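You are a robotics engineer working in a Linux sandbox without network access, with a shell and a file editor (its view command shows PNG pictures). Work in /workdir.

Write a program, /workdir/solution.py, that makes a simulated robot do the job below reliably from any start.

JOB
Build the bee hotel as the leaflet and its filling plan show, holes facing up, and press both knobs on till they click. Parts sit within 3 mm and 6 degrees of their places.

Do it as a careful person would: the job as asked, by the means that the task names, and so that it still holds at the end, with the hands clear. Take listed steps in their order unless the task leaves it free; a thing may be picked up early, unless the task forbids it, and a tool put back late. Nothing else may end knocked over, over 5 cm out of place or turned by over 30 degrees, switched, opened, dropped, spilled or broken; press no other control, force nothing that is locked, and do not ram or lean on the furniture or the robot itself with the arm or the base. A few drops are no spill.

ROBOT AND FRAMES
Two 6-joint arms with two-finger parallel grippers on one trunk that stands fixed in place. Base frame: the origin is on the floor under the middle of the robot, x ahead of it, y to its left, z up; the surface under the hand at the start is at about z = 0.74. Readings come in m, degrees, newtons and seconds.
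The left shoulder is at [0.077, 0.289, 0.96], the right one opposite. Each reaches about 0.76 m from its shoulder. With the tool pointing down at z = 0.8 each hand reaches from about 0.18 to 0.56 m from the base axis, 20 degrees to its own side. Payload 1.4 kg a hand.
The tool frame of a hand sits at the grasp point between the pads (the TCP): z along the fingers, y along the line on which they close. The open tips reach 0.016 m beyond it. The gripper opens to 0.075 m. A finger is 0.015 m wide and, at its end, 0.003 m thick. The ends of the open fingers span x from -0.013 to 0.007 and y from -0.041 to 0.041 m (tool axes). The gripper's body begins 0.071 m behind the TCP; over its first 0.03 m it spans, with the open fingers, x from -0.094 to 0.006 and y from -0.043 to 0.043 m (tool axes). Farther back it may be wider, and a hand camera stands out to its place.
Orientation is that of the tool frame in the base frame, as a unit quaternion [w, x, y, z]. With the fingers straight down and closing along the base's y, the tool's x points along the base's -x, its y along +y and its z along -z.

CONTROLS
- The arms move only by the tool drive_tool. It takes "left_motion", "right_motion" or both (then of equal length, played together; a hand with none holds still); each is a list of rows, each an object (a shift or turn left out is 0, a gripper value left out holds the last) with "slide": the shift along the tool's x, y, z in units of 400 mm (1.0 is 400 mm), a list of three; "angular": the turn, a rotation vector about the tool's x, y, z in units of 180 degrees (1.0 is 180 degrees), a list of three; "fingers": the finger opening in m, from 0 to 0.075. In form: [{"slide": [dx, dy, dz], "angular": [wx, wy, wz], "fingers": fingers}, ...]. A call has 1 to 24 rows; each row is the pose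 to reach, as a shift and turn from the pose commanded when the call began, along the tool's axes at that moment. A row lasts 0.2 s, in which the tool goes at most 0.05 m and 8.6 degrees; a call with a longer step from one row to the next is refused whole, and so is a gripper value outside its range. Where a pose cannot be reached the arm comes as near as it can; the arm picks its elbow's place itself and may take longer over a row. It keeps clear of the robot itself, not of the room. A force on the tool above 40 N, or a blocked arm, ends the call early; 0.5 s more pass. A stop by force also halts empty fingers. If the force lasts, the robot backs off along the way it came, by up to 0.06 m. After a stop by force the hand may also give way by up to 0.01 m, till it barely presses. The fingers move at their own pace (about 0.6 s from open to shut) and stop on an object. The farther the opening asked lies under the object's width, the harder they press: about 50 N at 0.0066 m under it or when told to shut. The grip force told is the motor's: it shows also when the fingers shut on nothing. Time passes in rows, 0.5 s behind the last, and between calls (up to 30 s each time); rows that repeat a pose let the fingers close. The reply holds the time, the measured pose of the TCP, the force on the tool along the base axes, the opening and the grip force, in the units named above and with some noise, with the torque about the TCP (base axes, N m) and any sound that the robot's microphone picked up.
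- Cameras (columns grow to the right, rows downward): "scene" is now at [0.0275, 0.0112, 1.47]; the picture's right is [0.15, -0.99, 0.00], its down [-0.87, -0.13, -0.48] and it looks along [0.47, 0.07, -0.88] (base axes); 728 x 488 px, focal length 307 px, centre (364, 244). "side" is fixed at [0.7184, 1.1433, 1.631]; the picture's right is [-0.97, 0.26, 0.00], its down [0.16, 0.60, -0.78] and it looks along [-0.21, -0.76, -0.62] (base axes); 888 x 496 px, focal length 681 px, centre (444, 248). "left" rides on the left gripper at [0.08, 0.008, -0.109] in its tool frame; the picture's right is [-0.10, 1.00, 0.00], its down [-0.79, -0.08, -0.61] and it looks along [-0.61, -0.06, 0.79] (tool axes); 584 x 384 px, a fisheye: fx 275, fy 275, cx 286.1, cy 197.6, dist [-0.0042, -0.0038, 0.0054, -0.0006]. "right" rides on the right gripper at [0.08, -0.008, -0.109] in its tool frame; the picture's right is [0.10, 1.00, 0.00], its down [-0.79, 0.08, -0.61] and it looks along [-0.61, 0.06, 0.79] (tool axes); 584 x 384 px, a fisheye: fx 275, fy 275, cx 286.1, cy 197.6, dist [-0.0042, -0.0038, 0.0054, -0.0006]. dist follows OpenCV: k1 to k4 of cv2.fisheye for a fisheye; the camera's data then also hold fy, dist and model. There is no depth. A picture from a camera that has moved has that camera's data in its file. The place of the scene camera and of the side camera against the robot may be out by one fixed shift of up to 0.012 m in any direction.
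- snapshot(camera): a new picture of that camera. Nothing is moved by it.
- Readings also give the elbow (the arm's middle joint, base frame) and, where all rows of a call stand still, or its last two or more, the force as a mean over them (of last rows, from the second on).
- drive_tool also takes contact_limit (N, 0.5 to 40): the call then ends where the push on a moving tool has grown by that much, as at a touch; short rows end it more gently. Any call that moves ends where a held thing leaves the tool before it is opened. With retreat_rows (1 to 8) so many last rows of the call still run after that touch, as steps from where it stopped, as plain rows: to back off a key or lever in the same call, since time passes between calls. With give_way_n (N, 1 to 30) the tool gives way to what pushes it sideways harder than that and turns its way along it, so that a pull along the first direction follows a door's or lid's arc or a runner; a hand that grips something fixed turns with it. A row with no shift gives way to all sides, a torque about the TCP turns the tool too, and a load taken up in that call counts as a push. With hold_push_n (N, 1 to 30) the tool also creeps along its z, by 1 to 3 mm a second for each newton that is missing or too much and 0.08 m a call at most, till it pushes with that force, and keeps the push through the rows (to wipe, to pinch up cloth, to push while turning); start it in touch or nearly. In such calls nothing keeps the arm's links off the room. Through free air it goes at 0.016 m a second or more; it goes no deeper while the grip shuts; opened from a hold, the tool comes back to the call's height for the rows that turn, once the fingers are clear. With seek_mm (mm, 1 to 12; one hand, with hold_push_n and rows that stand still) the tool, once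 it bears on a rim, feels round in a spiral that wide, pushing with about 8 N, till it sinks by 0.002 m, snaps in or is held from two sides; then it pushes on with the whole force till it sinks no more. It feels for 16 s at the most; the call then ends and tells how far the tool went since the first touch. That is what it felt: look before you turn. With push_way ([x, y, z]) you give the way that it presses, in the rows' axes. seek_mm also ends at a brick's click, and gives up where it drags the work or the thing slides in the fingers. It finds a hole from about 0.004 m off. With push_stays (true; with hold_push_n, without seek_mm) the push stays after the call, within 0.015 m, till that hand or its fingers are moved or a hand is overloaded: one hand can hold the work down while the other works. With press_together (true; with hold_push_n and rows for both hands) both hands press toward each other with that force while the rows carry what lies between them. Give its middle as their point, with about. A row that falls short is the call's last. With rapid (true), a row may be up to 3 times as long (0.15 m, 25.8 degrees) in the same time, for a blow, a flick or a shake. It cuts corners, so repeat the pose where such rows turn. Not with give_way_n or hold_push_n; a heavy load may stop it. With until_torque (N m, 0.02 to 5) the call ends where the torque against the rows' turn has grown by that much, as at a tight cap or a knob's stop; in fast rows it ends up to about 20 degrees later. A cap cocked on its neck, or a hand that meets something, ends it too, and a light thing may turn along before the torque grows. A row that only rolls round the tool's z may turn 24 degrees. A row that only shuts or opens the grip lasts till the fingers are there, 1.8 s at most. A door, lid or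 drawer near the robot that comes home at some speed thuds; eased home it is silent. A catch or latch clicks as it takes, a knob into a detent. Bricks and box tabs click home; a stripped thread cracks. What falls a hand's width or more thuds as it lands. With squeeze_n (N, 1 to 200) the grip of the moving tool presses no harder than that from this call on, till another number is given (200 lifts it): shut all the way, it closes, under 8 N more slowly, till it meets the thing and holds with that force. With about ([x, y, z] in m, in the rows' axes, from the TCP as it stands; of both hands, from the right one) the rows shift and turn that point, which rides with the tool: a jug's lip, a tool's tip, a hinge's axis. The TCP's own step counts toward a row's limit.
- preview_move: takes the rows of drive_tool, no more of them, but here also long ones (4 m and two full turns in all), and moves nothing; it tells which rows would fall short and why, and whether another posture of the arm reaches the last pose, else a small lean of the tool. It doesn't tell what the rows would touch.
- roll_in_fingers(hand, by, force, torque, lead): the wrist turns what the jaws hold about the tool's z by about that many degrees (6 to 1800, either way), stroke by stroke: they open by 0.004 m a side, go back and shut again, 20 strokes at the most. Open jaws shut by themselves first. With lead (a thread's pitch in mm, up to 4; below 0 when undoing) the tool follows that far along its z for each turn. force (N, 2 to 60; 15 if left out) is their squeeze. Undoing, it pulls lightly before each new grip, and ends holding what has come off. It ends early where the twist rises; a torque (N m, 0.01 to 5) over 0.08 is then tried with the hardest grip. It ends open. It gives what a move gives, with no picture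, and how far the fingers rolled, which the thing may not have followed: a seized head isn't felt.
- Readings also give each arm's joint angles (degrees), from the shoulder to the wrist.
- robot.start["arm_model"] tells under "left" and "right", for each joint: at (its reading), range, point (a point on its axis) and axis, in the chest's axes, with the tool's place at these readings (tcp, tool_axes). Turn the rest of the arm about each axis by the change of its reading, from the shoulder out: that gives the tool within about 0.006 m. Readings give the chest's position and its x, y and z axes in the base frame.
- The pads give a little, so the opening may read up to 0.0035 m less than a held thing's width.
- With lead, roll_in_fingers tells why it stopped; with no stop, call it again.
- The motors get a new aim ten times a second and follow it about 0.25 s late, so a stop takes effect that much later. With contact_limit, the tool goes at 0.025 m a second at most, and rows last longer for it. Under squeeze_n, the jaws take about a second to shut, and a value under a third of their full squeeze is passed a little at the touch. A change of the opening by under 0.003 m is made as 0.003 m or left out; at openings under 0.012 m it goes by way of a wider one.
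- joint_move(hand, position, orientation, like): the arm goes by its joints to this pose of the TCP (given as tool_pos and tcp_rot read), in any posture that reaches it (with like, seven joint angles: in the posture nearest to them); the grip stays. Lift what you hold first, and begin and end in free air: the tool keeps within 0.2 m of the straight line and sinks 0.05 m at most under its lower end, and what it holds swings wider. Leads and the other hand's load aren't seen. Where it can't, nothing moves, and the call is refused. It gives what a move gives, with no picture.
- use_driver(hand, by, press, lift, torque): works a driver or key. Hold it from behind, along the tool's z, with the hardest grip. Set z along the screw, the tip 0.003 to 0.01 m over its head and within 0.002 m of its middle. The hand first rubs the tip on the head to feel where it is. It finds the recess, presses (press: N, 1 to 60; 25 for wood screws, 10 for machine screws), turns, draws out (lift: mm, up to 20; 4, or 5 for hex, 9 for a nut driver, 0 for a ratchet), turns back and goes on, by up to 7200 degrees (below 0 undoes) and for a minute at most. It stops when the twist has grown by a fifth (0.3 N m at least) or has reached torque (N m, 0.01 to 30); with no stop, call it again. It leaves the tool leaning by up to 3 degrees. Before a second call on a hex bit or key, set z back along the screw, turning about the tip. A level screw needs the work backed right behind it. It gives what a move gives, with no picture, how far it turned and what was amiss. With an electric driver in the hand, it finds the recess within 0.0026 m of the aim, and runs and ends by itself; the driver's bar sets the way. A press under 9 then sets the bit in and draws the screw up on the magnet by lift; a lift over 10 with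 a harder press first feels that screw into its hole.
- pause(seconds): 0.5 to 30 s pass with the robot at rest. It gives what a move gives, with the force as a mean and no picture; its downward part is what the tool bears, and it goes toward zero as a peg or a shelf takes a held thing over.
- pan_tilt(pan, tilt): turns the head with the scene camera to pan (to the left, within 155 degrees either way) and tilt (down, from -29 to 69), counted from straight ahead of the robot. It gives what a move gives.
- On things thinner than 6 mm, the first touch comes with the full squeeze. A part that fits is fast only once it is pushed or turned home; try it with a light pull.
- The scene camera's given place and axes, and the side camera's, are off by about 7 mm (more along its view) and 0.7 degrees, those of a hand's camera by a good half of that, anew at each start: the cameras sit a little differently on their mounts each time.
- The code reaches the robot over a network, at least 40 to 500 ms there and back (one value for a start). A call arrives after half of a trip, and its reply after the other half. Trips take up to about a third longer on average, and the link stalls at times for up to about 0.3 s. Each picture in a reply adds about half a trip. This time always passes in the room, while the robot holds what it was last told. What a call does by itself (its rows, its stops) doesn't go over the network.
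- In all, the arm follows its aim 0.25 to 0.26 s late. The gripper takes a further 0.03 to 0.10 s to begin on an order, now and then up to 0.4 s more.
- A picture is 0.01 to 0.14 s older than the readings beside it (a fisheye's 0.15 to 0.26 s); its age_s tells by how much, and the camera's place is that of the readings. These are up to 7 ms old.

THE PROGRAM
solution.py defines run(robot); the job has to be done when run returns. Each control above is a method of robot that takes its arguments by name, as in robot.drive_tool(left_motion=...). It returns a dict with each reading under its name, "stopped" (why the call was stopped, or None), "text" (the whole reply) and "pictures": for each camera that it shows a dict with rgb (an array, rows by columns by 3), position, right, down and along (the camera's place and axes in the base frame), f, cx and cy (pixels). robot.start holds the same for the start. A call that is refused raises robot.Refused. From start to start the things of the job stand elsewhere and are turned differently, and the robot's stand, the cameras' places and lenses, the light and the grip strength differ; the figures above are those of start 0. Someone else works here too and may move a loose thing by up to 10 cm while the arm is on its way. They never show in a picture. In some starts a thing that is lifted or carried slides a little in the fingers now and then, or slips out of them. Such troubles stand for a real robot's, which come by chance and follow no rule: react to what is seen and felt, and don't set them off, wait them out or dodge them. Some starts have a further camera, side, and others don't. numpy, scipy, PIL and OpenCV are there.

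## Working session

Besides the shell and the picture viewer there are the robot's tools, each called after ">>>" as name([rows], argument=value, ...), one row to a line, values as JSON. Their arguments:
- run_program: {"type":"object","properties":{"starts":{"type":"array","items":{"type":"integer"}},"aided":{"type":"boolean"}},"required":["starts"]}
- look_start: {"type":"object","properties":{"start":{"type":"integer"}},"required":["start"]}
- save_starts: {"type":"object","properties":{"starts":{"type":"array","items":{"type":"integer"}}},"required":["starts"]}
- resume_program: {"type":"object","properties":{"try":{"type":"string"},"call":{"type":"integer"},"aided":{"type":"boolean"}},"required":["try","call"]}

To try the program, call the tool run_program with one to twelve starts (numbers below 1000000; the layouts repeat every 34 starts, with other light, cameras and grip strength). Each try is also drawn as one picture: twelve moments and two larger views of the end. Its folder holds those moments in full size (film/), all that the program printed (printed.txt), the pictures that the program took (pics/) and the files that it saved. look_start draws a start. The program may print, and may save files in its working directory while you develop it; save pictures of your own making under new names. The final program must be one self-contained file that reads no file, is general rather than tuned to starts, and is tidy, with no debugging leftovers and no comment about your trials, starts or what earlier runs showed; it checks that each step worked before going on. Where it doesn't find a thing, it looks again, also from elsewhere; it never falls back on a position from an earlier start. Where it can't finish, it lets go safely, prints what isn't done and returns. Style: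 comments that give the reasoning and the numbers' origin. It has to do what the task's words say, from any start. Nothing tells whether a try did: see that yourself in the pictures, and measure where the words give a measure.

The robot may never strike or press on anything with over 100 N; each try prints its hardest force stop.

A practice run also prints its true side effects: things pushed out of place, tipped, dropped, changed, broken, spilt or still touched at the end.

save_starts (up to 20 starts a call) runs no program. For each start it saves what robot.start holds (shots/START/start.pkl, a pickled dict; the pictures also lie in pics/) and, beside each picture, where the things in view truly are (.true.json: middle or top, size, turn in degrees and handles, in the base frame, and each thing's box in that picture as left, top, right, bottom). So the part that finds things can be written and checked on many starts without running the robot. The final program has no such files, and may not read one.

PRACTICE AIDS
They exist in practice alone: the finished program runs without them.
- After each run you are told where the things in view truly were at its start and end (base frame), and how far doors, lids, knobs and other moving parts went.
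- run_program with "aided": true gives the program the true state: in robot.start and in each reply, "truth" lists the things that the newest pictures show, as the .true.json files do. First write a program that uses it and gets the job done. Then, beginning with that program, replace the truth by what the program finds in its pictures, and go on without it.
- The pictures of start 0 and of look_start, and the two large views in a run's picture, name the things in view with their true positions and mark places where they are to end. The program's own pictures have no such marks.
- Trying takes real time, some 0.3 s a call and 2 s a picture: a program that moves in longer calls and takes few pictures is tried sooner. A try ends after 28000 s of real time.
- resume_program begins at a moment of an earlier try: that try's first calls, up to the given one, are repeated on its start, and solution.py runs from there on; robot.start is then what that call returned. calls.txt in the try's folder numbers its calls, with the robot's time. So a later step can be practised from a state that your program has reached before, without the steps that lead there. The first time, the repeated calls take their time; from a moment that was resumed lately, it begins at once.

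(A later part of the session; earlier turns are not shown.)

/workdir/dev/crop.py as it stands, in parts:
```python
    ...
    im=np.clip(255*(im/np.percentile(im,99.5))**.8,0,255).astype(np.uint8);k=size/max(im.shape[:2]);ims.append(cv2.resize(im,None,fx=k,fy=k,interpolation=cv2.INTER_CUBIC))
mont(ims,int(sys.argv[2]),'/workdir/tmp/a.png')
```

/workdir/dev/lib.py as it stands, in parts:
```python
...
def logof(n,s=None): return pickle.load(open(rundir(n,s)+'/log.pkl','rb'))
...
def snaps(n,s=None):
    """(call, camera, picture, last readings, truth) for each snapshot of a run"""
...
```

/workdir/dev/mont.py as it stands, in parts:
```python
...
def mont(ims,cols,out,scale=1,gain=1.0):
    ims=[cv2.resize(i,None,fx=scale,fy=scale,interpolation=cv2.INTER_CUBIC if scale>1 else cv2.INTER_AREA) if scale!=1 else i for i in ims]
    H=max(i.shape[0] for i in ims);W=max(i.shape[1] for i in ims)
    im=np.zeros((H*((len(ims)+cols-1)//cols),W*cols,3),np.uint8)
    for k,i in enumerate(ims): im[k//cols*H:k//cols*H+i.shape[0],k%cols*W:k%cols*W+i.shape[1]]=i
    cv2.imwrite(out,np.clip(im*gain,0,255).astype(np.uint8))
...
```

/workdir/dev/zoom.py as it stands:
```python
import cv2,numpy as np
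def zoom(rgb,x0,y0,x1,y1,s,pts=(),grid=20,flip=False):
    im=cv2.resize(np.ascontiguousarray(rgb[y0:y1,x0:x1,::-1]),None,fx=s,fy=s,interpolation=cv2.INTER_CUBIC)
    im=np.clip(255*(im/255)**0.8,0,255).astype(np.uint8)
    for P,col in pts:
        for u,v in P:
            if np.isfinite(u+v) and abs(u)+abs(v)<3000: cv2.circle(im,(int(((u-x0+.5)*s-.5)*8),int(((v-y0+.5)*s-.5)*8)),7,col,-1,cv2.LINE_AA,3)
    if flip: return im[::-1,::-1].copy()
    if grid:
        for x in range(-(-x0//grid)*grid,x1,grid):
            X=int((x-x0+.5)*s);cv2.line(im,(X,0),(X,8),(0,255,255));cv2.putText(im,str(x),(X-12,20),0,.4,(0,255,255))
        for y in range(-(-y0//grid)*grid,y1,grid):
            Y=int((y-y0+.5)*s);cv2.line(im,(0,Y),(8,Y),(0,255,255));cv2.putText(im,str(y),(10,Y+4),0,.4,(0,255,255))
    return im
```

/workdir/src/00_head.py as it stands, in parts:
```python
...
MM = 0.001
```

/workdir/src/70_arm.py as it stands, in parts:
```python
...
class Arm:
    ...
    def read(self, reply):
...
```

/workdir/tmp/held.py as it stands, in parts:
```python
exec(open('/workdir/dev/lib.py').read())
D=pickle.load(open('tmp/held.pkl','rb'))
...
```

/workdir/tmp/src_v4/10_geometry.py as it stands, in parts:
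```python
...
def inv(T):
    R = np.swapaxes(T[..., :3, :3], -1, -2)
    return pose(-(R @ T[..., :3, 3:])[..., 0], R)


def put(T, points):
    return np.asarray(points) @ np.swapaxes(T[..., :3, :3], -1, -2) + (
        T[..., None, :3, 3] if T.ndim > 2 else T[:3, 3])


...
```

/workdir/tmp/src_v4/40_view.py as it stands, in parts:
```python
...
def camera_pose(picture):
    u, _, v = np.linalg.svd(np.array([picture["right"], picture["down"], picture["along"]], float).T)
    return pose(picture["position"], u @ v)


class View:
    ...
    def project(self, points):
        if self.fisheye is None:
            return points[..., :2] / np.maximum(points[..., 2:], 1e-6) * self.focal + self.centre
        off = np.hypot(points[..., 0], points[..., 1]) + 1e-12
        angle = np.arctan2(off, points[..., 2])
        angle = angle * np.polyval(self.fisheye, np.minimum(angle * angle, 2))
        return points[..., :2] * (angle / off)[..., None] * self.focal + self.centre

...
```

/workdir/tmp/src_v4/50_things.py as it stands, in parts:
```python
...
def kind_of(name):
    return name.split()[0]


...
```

>>> run_program(starts=[0,1,2,3,4,5,6,7], aided=true)

```text
start 0: the program ran to its end; ended at 537 s after 223 calls; force stops 0; side effects: bh knob1 on the floor; picture: runs/020_start0/film.png
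truly, at the start (base frame, m): long divider middle [0.337, -0.184, 0.776], turned -97.0 degrees; short divider middle [0.422, -0.195, 0.776], turned -97.0 degrees; long divider middle [0.379, -0.19, 0.776], turned -97.0 degrees; short divider middle [0.465, -0.201, 0.776], turned -97.0 degrees; drilled block middle [0.592, -0.358, 0.782], turned 135.0 degrees; clay block middle [0.533, 0.27, 0.782], turned -15.0 degrees; drilled block middle [0.298, -0.368, 0.782], turned 44.0 degrees; reed bundle middle [0.487, -0.397, 0.782], turned 177.0 degrees; drilled log middle [0.267, -0.095, 0.783], turned 101.0 degrees; reed bundle middle [0.54, -0.222, 0.782], turned -109.0 degrees; drilled log middle [0.392, 0.527, 0.783], turned 60.0 degrees; reed bundle middle [0.271, 0.012, 0.782], turned -3.0 degrees; drilled block middle [0.554, 0.378, 0.782], turned 103.0 degrees; bird guard middle [0.372, 0.339, 0.754], turned -94.0 degrees; red knob middle [0.472, 0.537, 0.751], turned 63.0 degrees; red knob middle [0.244, 0.335, 0.751], turned 92.0 degrees
truly, at the end (base frame, m): long divider middle [0.337, -0.184, 0.776], turned -97.0 degrees; short divider middle [0.365, 0.003, 0.795], turned -96.0 degrees; long divider middle [0.378, -0.19, 0.776], turned -97.0 degrees; short divider middle [0.464, -0.202, 0.776], turned -97.0 degrees; drilled block middle [0.442, 0.082, 0.77], turned 115.0 degrees; clay block middle [0.533, 0.27, 0.782], turned -15.0 degrees; drilled block middle [0.36, -0.381, 0.762], turned -149.0 degrees; reed bundle middle [0.487, -0.397, 0.782], turned 177.0 degrees; drilled log middle [0.216, -0.037, 0.762], turned 37.0 degrees; reed bundle middle [0.547, -0.167, 0.782], turned -120.0 degrees; drilled log middle [0.397, 0.61, 0.762], turned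 -5.0 degrees; reed bundle middle [0.271, 0.012, 0.782], turned -3.0 degrees; drilled block middle [0.708, 0.322, 0.762], turned 125.0 degrees; bird guard middle [0.377, 0.334, 0.754], turned -100.0 degrees; red knob middle [0.472, 0.537, 0.751], turned 63.0 degrees; red knob middle [0.354, 0.509, 0.011], turned 92.0 degrees

start 1: the program ran to its end; ended at 640 s after 230 calls; force stops 0; side effects: bh block0 was dropped, not set down; bh log4 was dropped, not set down; bh brick1 was dropped, not set down; bh long0 was dropped, not set down; picture: runs/020_start1/film.png
truly, at the start (base frame, m): long divider middle [0.269, -0.308, 0.776], turned -91.0 degrees; short divider middle [0.355, -0.309, 0.776], turned -91.0 degrees; long divider middle [0.312, -0.309, 0.776], turned -91.0 degrees; short divider middle [0.398, -0.31, 0.776], turned -91.0 degrees; drilled block middle [0.459, -0.395, 0.782], turned -94.0 degrees; clay block middle [0.528, 0.144, 0.782], turned -167.0 degrees; drilled block middle [0.284, -0.454, 0.782], turned 148.0 degrees; reed bundle middle [0.379, -0.441, 0.782], turned 81.0 degrees; drilled log middle [0.531, -0.228, 0.783], turned 73.0 degrees; reed bundle middle [0.527, -0.432, 0.782], turned 102.0 degrees; drilled log middle [0.563, 0.343, 0.783], turned -137.0 degrees; reed bundle middle [0.516, -0.302, 0.782], turned -76.0 degrees; drilled block middle [0.38, 0.48, 0.782], turned -143.0 degrees; bird guard middle [0.369, 0.217, 0.754], turned -90.0 degrees; red knob middle [0.51, 0.27, 0.751], turned 100.0 degrees; red knob middle [0.271, 0.4, 0.751], turned 170.0 degrees
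truly, at the end (base frame, m): long divider middle [0.26, -0.23, 0.764], turned -97.0 degrees; short divider middle [0.355, -0.309, 0.776], turned -91.0 degrees; long divider middle [0.312, -0.309, 0.776], turned -91.0 degrees; short divider middle [0.462, -0.337, 0.77], turned 95.0 degrees; drilled block middle [0.418, -0.099, 0.79], turned -90.0 degrees; clay block middle [0.506, 0.247, 0.762], turned -150.0 degrees; drilled block middle [0.449, -0.042, 0.794], turned 163.0 degrees; reed bundle middle [0.379, -0.441, 0.782], turned 81.0 degrees; drilled log middle [0.568, -0.221, 0.777], turned 81.0 degrees; reed bundle middle [0.527, -0.432, 0.782], turned 102.0 degrees; drilled log middle [0.472, 0.303, 0.761], turned -63.0 degrees; reed bundle middle [0.516, -0.302, 0.782], turned -76.0 degrees; drilled block middle [0.38, 0.48, 0.782], turned -143.0 degrees; bird guard middle [0.37, 0.158, 0.788], turned -83.0 degrees; red knob middle [0.471, 0.182, 0.751], turned 110.0 degrees; red knob middle [0.265, 0.178, 0.752], turned -99.0 degrees

start 2: the program ran to its end; ended at 497 s after 205 calls; force stops 0; side effects: none; picture: runs/020_start2/film.png
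truly, at the start (base frame, m): long divider middle [0.204, -0.471, 0.776], turned -90.0 degrees; short divider middle [0.29, -0.471, 0.776], turned -90.0 degrees; long divider middle [0.247, -0.471, 0.776], turned -90.0 degrees; short divider middle [0.333, -0.471, 0.776], turned -90.0 degrees; drilled block middle [0.411, -0.562, 0.782], turned -5.0 degrees; clay block middle [0.442, 0.013, 0.782], turned 5.0 degrees; drilled block middle [0.38, -0.625, 0.782], turned -89.0 degrees; reed bundle middle [0.484, -0.536, 0.782], turned -163.0 degrees; drilled log middle [0.431, -0.316, 0.783], turned -82.0 degrees; reed bundle middle [0.465, -0.409, 0.782], turned 145.0 degrees; drilled log middle [0.353, 0.299, 0.783], turned 34.0 degrees; reed bundle middle [0.527, -0.319, 0.782], turned -144.0 degrees; drilled block middle [0.551, 0.186, 0.782], turned -174.0 degrees; bird guard middle [0.284, 0.128, 0.754], turned -90.0 degrees; red knob middle [0.582, 0.257, 0.751], turned 141.0 degrees; red knob middle [0.223, 0.368, 0.751], turned 53.0 degrees
truly, at the end (base frame, m): long divider middle [0.201, -0.472, 0.777], turned -90.0 degrees; short divider middle [0.29, -0.472, 0.776], turned -90.0 degrees; long divider middle [0.23, -0.462, 0.78], turned -90.0 degrees; short divider middle [0.333, -0.471, 0.776], turned -90.0 degrees; drilled block middle [0.501, -0.635, 0.762], turned 98.0 degrees; clay block middle [0.364, -0.004, 0.762], turned -16.0 degrees; drilled block middle [0.38, -0.625, 0.782], turned -89.0 degrees; reed bundle middle [0.483, -0.537, 0.782], turned -162.0 degrees; drilled log middle [0.374, -0.374, 0.761], turned 2.0 degrees; reed bundle middle [0.502, -0.446, 0.762], turned 24.0 degrees; drilled log middle [0.353, 0.299, 0.783], turned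 34.0 degrees; reed bundle middle [0.325, -0.096, 0.77], turned -87.0 degrees; drilled block middle [0.551, 0.186, 0.782], turned -174.0 degrees; bird guard middle [0.277, 0.128, 0.754], turned -91.0 degrees; red knob middle [0.718, 0.129, 0.752], turned -54.0 degrees; red knob middle [0.328, 0.412, 0.752], turned -2.0 degrees

start 3: the program ran to its end; ended at 566 s after 224 calls; force stops 0; side effects: none; picture: runs/020_start3/film.png
truly, at the start (base frame, m): long divider middle [0.291, -0.481, 0.776], turned -63.0 degrees; short divider middle [0.368, -0.443, 0.776], turned -63.0 degrees; long divider middle [0.329, -0.462, 0.776], turned -63.0 degrees; short divider middle [0.406, -0.423, 0.776], turned -63.0 degrees; drilled block middle [0.505, -0.453, 0.782], turned 86.0 degrees; clay block middle [0.545, 0.116, 0.782], turned -106.0 degrees; drilled block middle [0.498, -0.375, 0.782], turned 8.0 degrees; reed bundle middle [0.51, -0.538, 0.782], turned -47.0 degrees; drilled log middle [0.569, -0.446, 0.783], turned -101.0 degrees; reed bundle middle [0.483, -0.622, 0.782], turned 69.0 degrees; drilled log middle [0.668, 0.112, 0.783], turned 1.0 degrees; reed bundle middle [0.259, -0.273, 0.782], turned -92.0 degrees; drilled block middle [0.693, 0.265, 0.782], turned -60.0 degrees; bird guard middle [0.351, 0.149, 0.754], turned 90.0 degrees; red knob middle [0.393, 0.335, 0.751], turned -169.0 degrees; red knob middle [0.305, 0.338, 0.751], turned -59.0 degrees
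truly, at the end (base frame, m): long divider middle [0.305, -0.468, 0.775], turned -63.0 degrees; short divider middle [0.37, -0.441, 0.776], turned -63.0 degrees; long divider middle [0.352, -0.468, 0.78], turned -63.0 degrees; short divider middle [0.406, -0.423, 0.776], turned -63.0 degrees; drilled block middle [0.505, -0.453, 0.782], turned 86.0 degrees; clay block middle [0.382, -0.171, 0.77], turned -25.0 degrees; drilled block middle [0.456, -0.169, 0.79], turned -100.0 degrees; reed bundle middle [0.51, -0.538, 0.782], turned -47.0 degrees; drilled log middle [0.569, -0.446, 0.783], turned -101.0 degrees; reed bundle middle [0.438, -0.618, 0.782], turned 65.0 degrees; drilled log middle [0.592, 0.083, 0.761], turned -59.0 degrees; reed bundle middle [0.425, -0.106, 0.77], turned 89.0 degrees; drilled block middle [0.693, 0.265, 0.782], turned -60.0 degrees; bird guard middle [0.378, 0.077, 0.754], turned 86.0 degrees; red knob middle [0.298, 0.39, 0.752], turned -45.0 degrees; red knob middle [0.456, 0.412, 0.751], turned -70.0 degrees

start 4: the program ran to its end; ended at 662 s after 245 calls; force stops 0; side effects: none; picture: runs/020_start4/film.png
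truly, at the start (base frame, m): long divider middle [0.278, -0.296, 0.776], turned -104.0 degrees; short divider middle [0.361, -0.317, 0.776], turned -104.0 degrees; long divider middle [0.319, -0.306, 0.776], turned -104.0 degrees; short divider middle [0.403, -0.327, 0.776], turned -104.0 degrees; drilled block middle [0.583, -0.384, 0.782], turned -158.0 degrees; clay block middle [0.497, 0.255, 0.782], turned 110.0 degrees; drilled block middle [0.492, -0.305, 0.782], turned -100.0 degrees; reed bundle middle [0.364, -0.473, 0.782], turned 156.0 degrees; drilled log middle [0.266, -0.024, 0.783], turned -100.0 degrees; reed bundle middle [0.48, -0.159, 0.782], turned -88.0 degrees; drilled log middle [0.376, 0.445, 0.783], turned 113.0 degrees; reed bundle middle [0.575, -0.186, 0.782], turned 84.0 degrees; drilled block middle [0.644, 0.336, 0.782], turned -72.0 degrees; bird guard middle [0.33, 0.255, 0.754], turned -92.0 degrees; red knob middle [0.5, 0.438, 0.751], turned -24.0 degrees; red knob middle [0.242, 0.454, 0.751], turned 160.0 degrees
truly, at the end (base frame, m): long divider middle [0.408, -0.08, 0.832], turned -173.0 degrees; short divider middle [0.398, 0.004, 0.811], turned -108.0 degrees; long divider middle [0.321, -0.296, 0.776], turned -105.0 degrees; short divider middle [0.397, -0.049, 0.785], turned 180.0 degrees; drilled block middle [0.41, 0.048, 0.77], turned -103.0 degrees; clay block middle [0.464, 0.341, 0.762], turned -64.0 degrees; drilled block middle [0.492, -0.305, 0.782], turned -100.0 degrees; reed bundle middle [0.436, -0.529, 0.762], turned -127.0 degrees; drilled log middle [0.46, -0.041, 0.814], turned -91.0 degrees; reed bundle middle [0.48, -0.16, 0.782], turned -89.0 degrees; drilled log middle [0.376, 0.445,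 0.783], turned 113.0 degrees; reed bundle middle [0.575, -0.186, 0.782], turned 84.0 degrees; drilled block middle [0.644, 0.336, 0.782], turned -72.0 degrees; bird guard middle [0.33, 0.255, 0.754], turned -92.0 degrees; red knob middle [0.474, 0.034, 0.76], turned 158.0 degrees; red knob middle [0.3, 0.3, 0.756], turned -152.0 degrees

start 5: the program ran to its end; ended at 583 s after 240 calls; force stops 0; side effects: bh knob1 on the floor; picture: runs/020_start5/film.png
truly, at the start (base frame, m): long divider middle [0.287, -0.17, 0.776], turned -84.0 degrees; short divider middle [0.373, -0.161, 0.776], turned -84.0 degrees; long divider middle [0.33, -0.165, 0.776], turned -84.0 degrees; short divider middle [0.415, -0.157, 0.776], turned -84.0 degrees; drilled block middle [0.517, -0.28, 0.782], turned 6.0 degrees; clay block middle [0.618, 0.36, 0.782], turned 166.0 degrees; drilled block middle [0.502, -0.198, 0.782], turned -87.0 degrees; reed bundle middle [0.431, -0.364, 0.782], turned 108.0 degrees; drilled log middle [0.62, -0.243, 0.783], turned -163.0 degrees; reed bundle middle [0.631, -0.17, 0.782], turned -18.0 degrees; drilled log middle [0.631, 0.568, 0.783], turned -17.0 degrees; reed bundle middle [0.493, -0.1, 0.782], turned -69.0 degrees; drilled block middle [0.422, 0.556, 0.782], turned 142.0 degrees; bird guard middle [0.363, 0.364, 0.754], turned -84.0 degrees; red knob middle [0.526, 0.347, 0.751], turned -55.0 degrees; red knob middle [0.327, 0.602, 0.751], turned -2.0 degrees
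truly, at the end (base frame, m): long divider middle [0.287, -0.17, 0.776], turned -85.0 degrees; short divider middle [0.462, -0.111, 0.753], turned -83.0 degrees; long divider middle [0.564, -0.046, 0.746], turned 180.0 degrees; short divider middle [0.502, 0.094, 0.798], turned -103.0 degrees; drilled block middle [0.635, -0.32, 0.762], turned 148.0 degrees; clay block middle [0.602, 0.289, 0.762], turned 165.0 degrees; drilled block middle [0.424, 0.094, 0.85], turned -73.0 degrees; reed bundle middle [0.431, -0.364, 0.782], turned 108.0 degrees; drilled log middle [0.62, -0.243, 0.783], turned -163.0 degrees; reed bundle middle [0.594, -0.152, 0.762], turned 38.0 degrees; drilled log middle [0.631, 0.568, 0.783], turned -17.0 degrees; reed bundle middle [0.419, 0.029, 0.834], turned -83.0 degrees; drilled block middle [0.422, 0.556, 0.782], turned 142.0 degrees; bird guard middle [0.456, 0.128, 0.838], turned -104.0 degrees; red knob middle [0.521, 0.357, 0.751], turned -40.0 degrees; red knob middle [-0.205, 0.898, 0.011], turned 26.0 degrees

start 6: the program ran to its end; ended at 552 s after 230 calls; force stops 0; side effects: none; picture: runs/020_start6/film.png
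truly, at the start (base frame, m): long divider middle [0.235, -0.2, 0.776], turned -128.0 degrees; short divider middle [0.303, -0.253, 0.776], turned -128.0 degrees; long divider middle [0.269, -0.227, 0.776], turned -128.0 degrees; short divider middle [0.337, -0.279, 0.776], turned -128.0 degrees; drilled block middle [0.456, -0.164, 0.782], turned 32.0 degrees; clay block middle [0.449, 0.256, 0.782], turned -123.0 degrees; drilled block middle [0.436, -0.301, 0.782], turned -168.0 degrees; reed bundle middle [0.456, -0.427, 0.782], turned 179.0 degrees; drilled log middle [0.517, -0.282, 0.783], turned 161.0 degrees; reed bundle middle [0.388, -0.424, 0.782], turned -74.0 degrees; drilled log middle [0.465, 0.53, 0.783], turned 173.0 degrees; reed bundle middle [0.202, 0.041, 0.782], turned -9.0 degrees; drilled block middle [0.567, 0.497, 0.782], turned -50.0 degrees; bird guard middle [0.306, 0.319, 0.754], turned -93.0 degrees; red knob middle [0.323, 0.605, 0.751], turned 51.0 degrees; red knob middle [0.515, 0.255, 0.751], turned -104.0 degrees
truly, at the end (base frame, m): long divider middle [0.332, 0.041, 0.786], turned -112.0 degrees; short divider middle [0.296, -0.262, 0.776], turned -127.0 degrees; long divider middle [0.268, -0.228, 0.776], turned -126.0 degrees; short divider middle [0.353, 0.101, 0.786], turned 180.0 degrees; drilled block middle [0.365, -0.122, 0.762], turned 116.0 degrees; clay block middle [0.408, 0.026, 0.77], turned 173.0 degrees; drilled block middle [0.436, -0.301, 0.782], turned -168.0 degrees; reed bundle middle [0.406, -0.482, 0.762], turned 119.0 degrees; drilled log middle [0.467, -0.126, 0.762], turned -84.0 degrees; reed bundle middle [0.357, -0.422, 0.782], turned -78.0 degrees; drilled log middle [0.465, 0.53,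 0.783], turned 173.0 degrees; reed bundle middle [0.223, 0.03, 0.782], turned -33.0 degrees; drilled block middle [0.567, 0.497, 0.782], turned -50.0 degrees; bird guard middle [0.306, 0.319, 0.754], turned -93.0 degrees; red knob middle [0.323, 0.605, 0.751], turned 51.0 degrees; red knob middle [0.462, 0.174, 0.751], turned 62.0 degrees

start 7: the program ran to its end; ended at 527 s after 227 calls; force stops 0; side effects: bh block2 on the floor; bh reeds3 on the floor; picture: runs/020_start7/film.png
truly, at the start (base frame, m): long divider middle [0.25, -0.304, 0.776], turned -80.0 degrees; short divider middle [0.335, -0.289, 0.776], turned -80.0 degrees; long divider middle [0.292, -0.296, 0.776], turned -80.0 degrees; short divider middle [0.377, -0.281, 0.776], turned -80.0 degrees; drilled block middle [0.418, -0.421, 0.782], turned -65.0 degrees; clay block middle [0.532, 0.319, 0.782], turned 166.0 degrees; drilled block middle [0.25, -0.471, 0.782], turned -15.0 degrees; reed bundle middle [0.593, -0.389, 0.782], turned -166.0 degrees; drilled log middle [0.463, -0.223, 0.783], turned 111.0 degrees; reed bundle middle [0.494, -0.307, 0.782], turned -144.0 degrees; drilled log middle [0.507, 0.156, 0.783], turned -8.0 degrees; reed bundle middle [0.603, -0.236, 0.782], turned 9.0 degrees; drilled block middle [0.364, 0.459, 0.782], turned 155.0 degrees; bird guard middle [0.34, 0.216, 0.754], turned -98.0 degrees; red knob middle [0.286, 0.483, 0.751], turned 105.0 degrees; red knob middle [0.545, 0.41, 0.751], turned -89.0 degrees
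truly, at the end (base frame, m): long divider middle [0.214, -0.308, 0.76], turned -80.0 degrees; short divider middle [0.338, -0.304, 0.776], turned -80.0 degrees; long divider middle [0.308, -0.301, 0.792], turned -81.0 degrees; short divider middle [0.38, -0.281, 0.776], turned -80.0 degrees; drilled block middle [0.414, -0.421, 0.782], turned -70.0 degrees; clay block middle [0.454, 0.2, 0.762], turned 38.0 degrees; drilled block middle [0.781, 0.121, 0.022], turned -40.0 degrees; reed bundle middle [0.526, -1.071, 0.022], turned 12.0 degrees; drilled log middle [0.464, -0.223, 0.783], turned 111.0 degrees; reed bundle middle [0.524, -0.268, 0.762], turned 163.0 degrees; drilled log middle [0.587, 0.208, 0.762], turned 155.0 degrees; reed bundle middle [0.603, -0.236, 0.782], turned 9.0 degrees; drilled block middle [0.364, 0.459, 0.782], turned 155.0 degrees; bird guard middle [0.367, 0.166, 0.78], turned -84.0 degrees; red knob middle [0.286, 0.483, 0.751], turned 105.0 degrees; red knob middle [0.623, 0.41, 0.752], turned -88.0 degrees
```

```bash
cd /workdir && cat > tmp/fell.py <<'E'
exec(open('/workdir/dev/lib.py').read())
n=int(sys.argv[1])
for d in sorted(glob.glob(f'/workdir/runs/{n:03d}_start*')):
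    s=d.split('start')[1];o=[]
    for e in logof(n,s):
        if e['name']!='note': continue
        k=e['kw']
        if e['tag_']=='drop': m=k['mode'][0];at=k['at']
        if e['tag_']=='fell': o.append(f"{k['part'].replace(' ','')}/{m} p{k['pic']} d{np.linalg.norm((k['centre']-at)[:2]):.0f} z{k['centre'][2]-740:.0f} t{k['tilt']}")
        if e['tag_']=='gone': o.append(k['part']+' gone')
        if e['tag_']=='SETBACK': o.append('['+k['text'][:30]+']')
    print(s,'; '.join(o))
E
python3 tmp/fell.py 20
```

```text
0 log1/l p7 d60 z22 t90; log2/l p12 d61 z22 t90; block2/w p17 d162 z22 t90; short2/l p22 d8 z36 t0; guard/l p26 d14 z14 t0; knob1/l p30 d206 z-729 t0; [reeds 2 is not where it was]; block1/w p37 d30 z88 t90; short1/h p42 d8 z85 t45; block3/h p47 d8 z30 t90
1 long1/w p7 d44 z24 t91; knob1/w p12 d70 z12 t89; block3/h p17 d5 z50 t0; knob2/l p21 d106 z11 t0; short2/w p25 d189 z36 t0; guard/w p29 d48 z48 t17; log2/w p33 d42 z37 t64; log1/l p38 d71 z22 t90; block2/h p43 d12 z54 t37; clay/w p48 d113 z22 t90
2 knob1/l p7 d124 z12 t89; knob2/w p12 d164 z12 t89; long2/l p17 d32 z40 t48; reeds3/h p22 d89 z30 t90; clay/l p27 d72 z22 t90; [something keeps the hand from ]; log2/l p35 d85 z21 t90; [reeds 2 is not where it was]; block2/l p42 d70 z42 t0; guard/l p46 d8 z14 t0
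3 log1/l p7 d62 z21 t90; reeds2/w p12 d88 z30 t90; long2/l p17 d12 z40 t48; guard/w p22 d18 z14 t0; knob2/l p26 d87 z11 t0; reeds1/l p30 d9 z42 t0; block3/h p34 d29 z50 t0; long1/l p38 d40 z35 t75; knob1/l p43 d53 z12 t158; clay/h p48 d95 z30 t90
4 short2/w p7 d40 z103 t17; block3/h p12 d72 z30 t90; long2/l p17 d14 z36 t0; reeds1/l p21 d77 z22 t90; clay/l p26 d82 z22 t90; knob1/l p31 d162 z16 t89; short1/h p36 d29 z45 t90; knob2/h p41 d31 z83 t16; long1/h p46 d44 z92 t37; log2/h p51 d82 z74 t59
5 guard/h p7 d13 z98 t39; clay/w p12 d77 z22 t90; short2/h p17 d5 z126 t29; block3/l p22 d93 z22 t90; reeds3/h p27 d148 z42 t0; reeds2/h p31 d36 z90 t73; block2/h p36 d57 z110 t58; knob1/w p41 d140 z11 t0; long2/w p45 d146 z6 t90; short1/w p50 d80 z13 t76
6 log2/w p7 d44 z22 t90; long1/h p12 d42 z53 t74; knob2/l p17 d101 z11 t180; reeds3/l p22 d15 z42 t0; short2/h p26 d88 z54 t98; reeds1/l p31 d11 z42 t0; block2/l p35 d83 z22 t90; clay/h p40 d66 z30 t90; [the right arm's move was cut s]; reeds2/l p48 d73 z22 t90
7 knob1/l p7 d49 z12 t90; clay/w p12 d100 z22 t90; reeds3/l p17 d70 z22 t90; block3/w p22 d217 z42 t0; [the right arm's move was cut s]; reeds2/w p29 d54 z22 t90; long1/l p34 d31 z20 t121; long2/l p39 d3 z52 t0; short1/l p44 d12 z36 t0; guard/w p48 d8 z40 t18
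```

```bash
cd /workdir && cat > tmp/crops.py <<'E'
exec(open('/workdir/dev/lib.py').read())
ims=[]
for s in range(8):
    L=logof(20,s);S=snaps(20,s)
    for e in L:
        if e['name']=='note' and e['tag_']=='fell' and kind_of(e['kw']['part']) in eval(sys.argv[1]) and e['kw']['tilt']>20:
            k=e['kw'];_,c,p,_,_=S[k['pic']]
            if c=='scene': continue
            v=View(p);x,y=v.project(put(inv(camera_pose(p)),k['centre']*MM));r=int(sys.argv[2])
            im=cv2.getRectSubPix(np.ascontiguousarray(p['rgb'][...,::-1]),(2*r,2*r),(float(x),float(y)))[::-1,::-1];im=cv2.resize(im,(200,200),interpolation=cv2.INTER_CUBIC)
            cv2.putText(im,f"{s} p{k['pic']+1} t{k['tilt']}",(2,14),0,.45,(0,255,255),1);ims.append(im)
mont(ims,9,'/workdir/tmp/a.png')
E
python3 tmp/crops.py "('log','reeds','block','clay','knob')" 60
```

```text
(no output)
```

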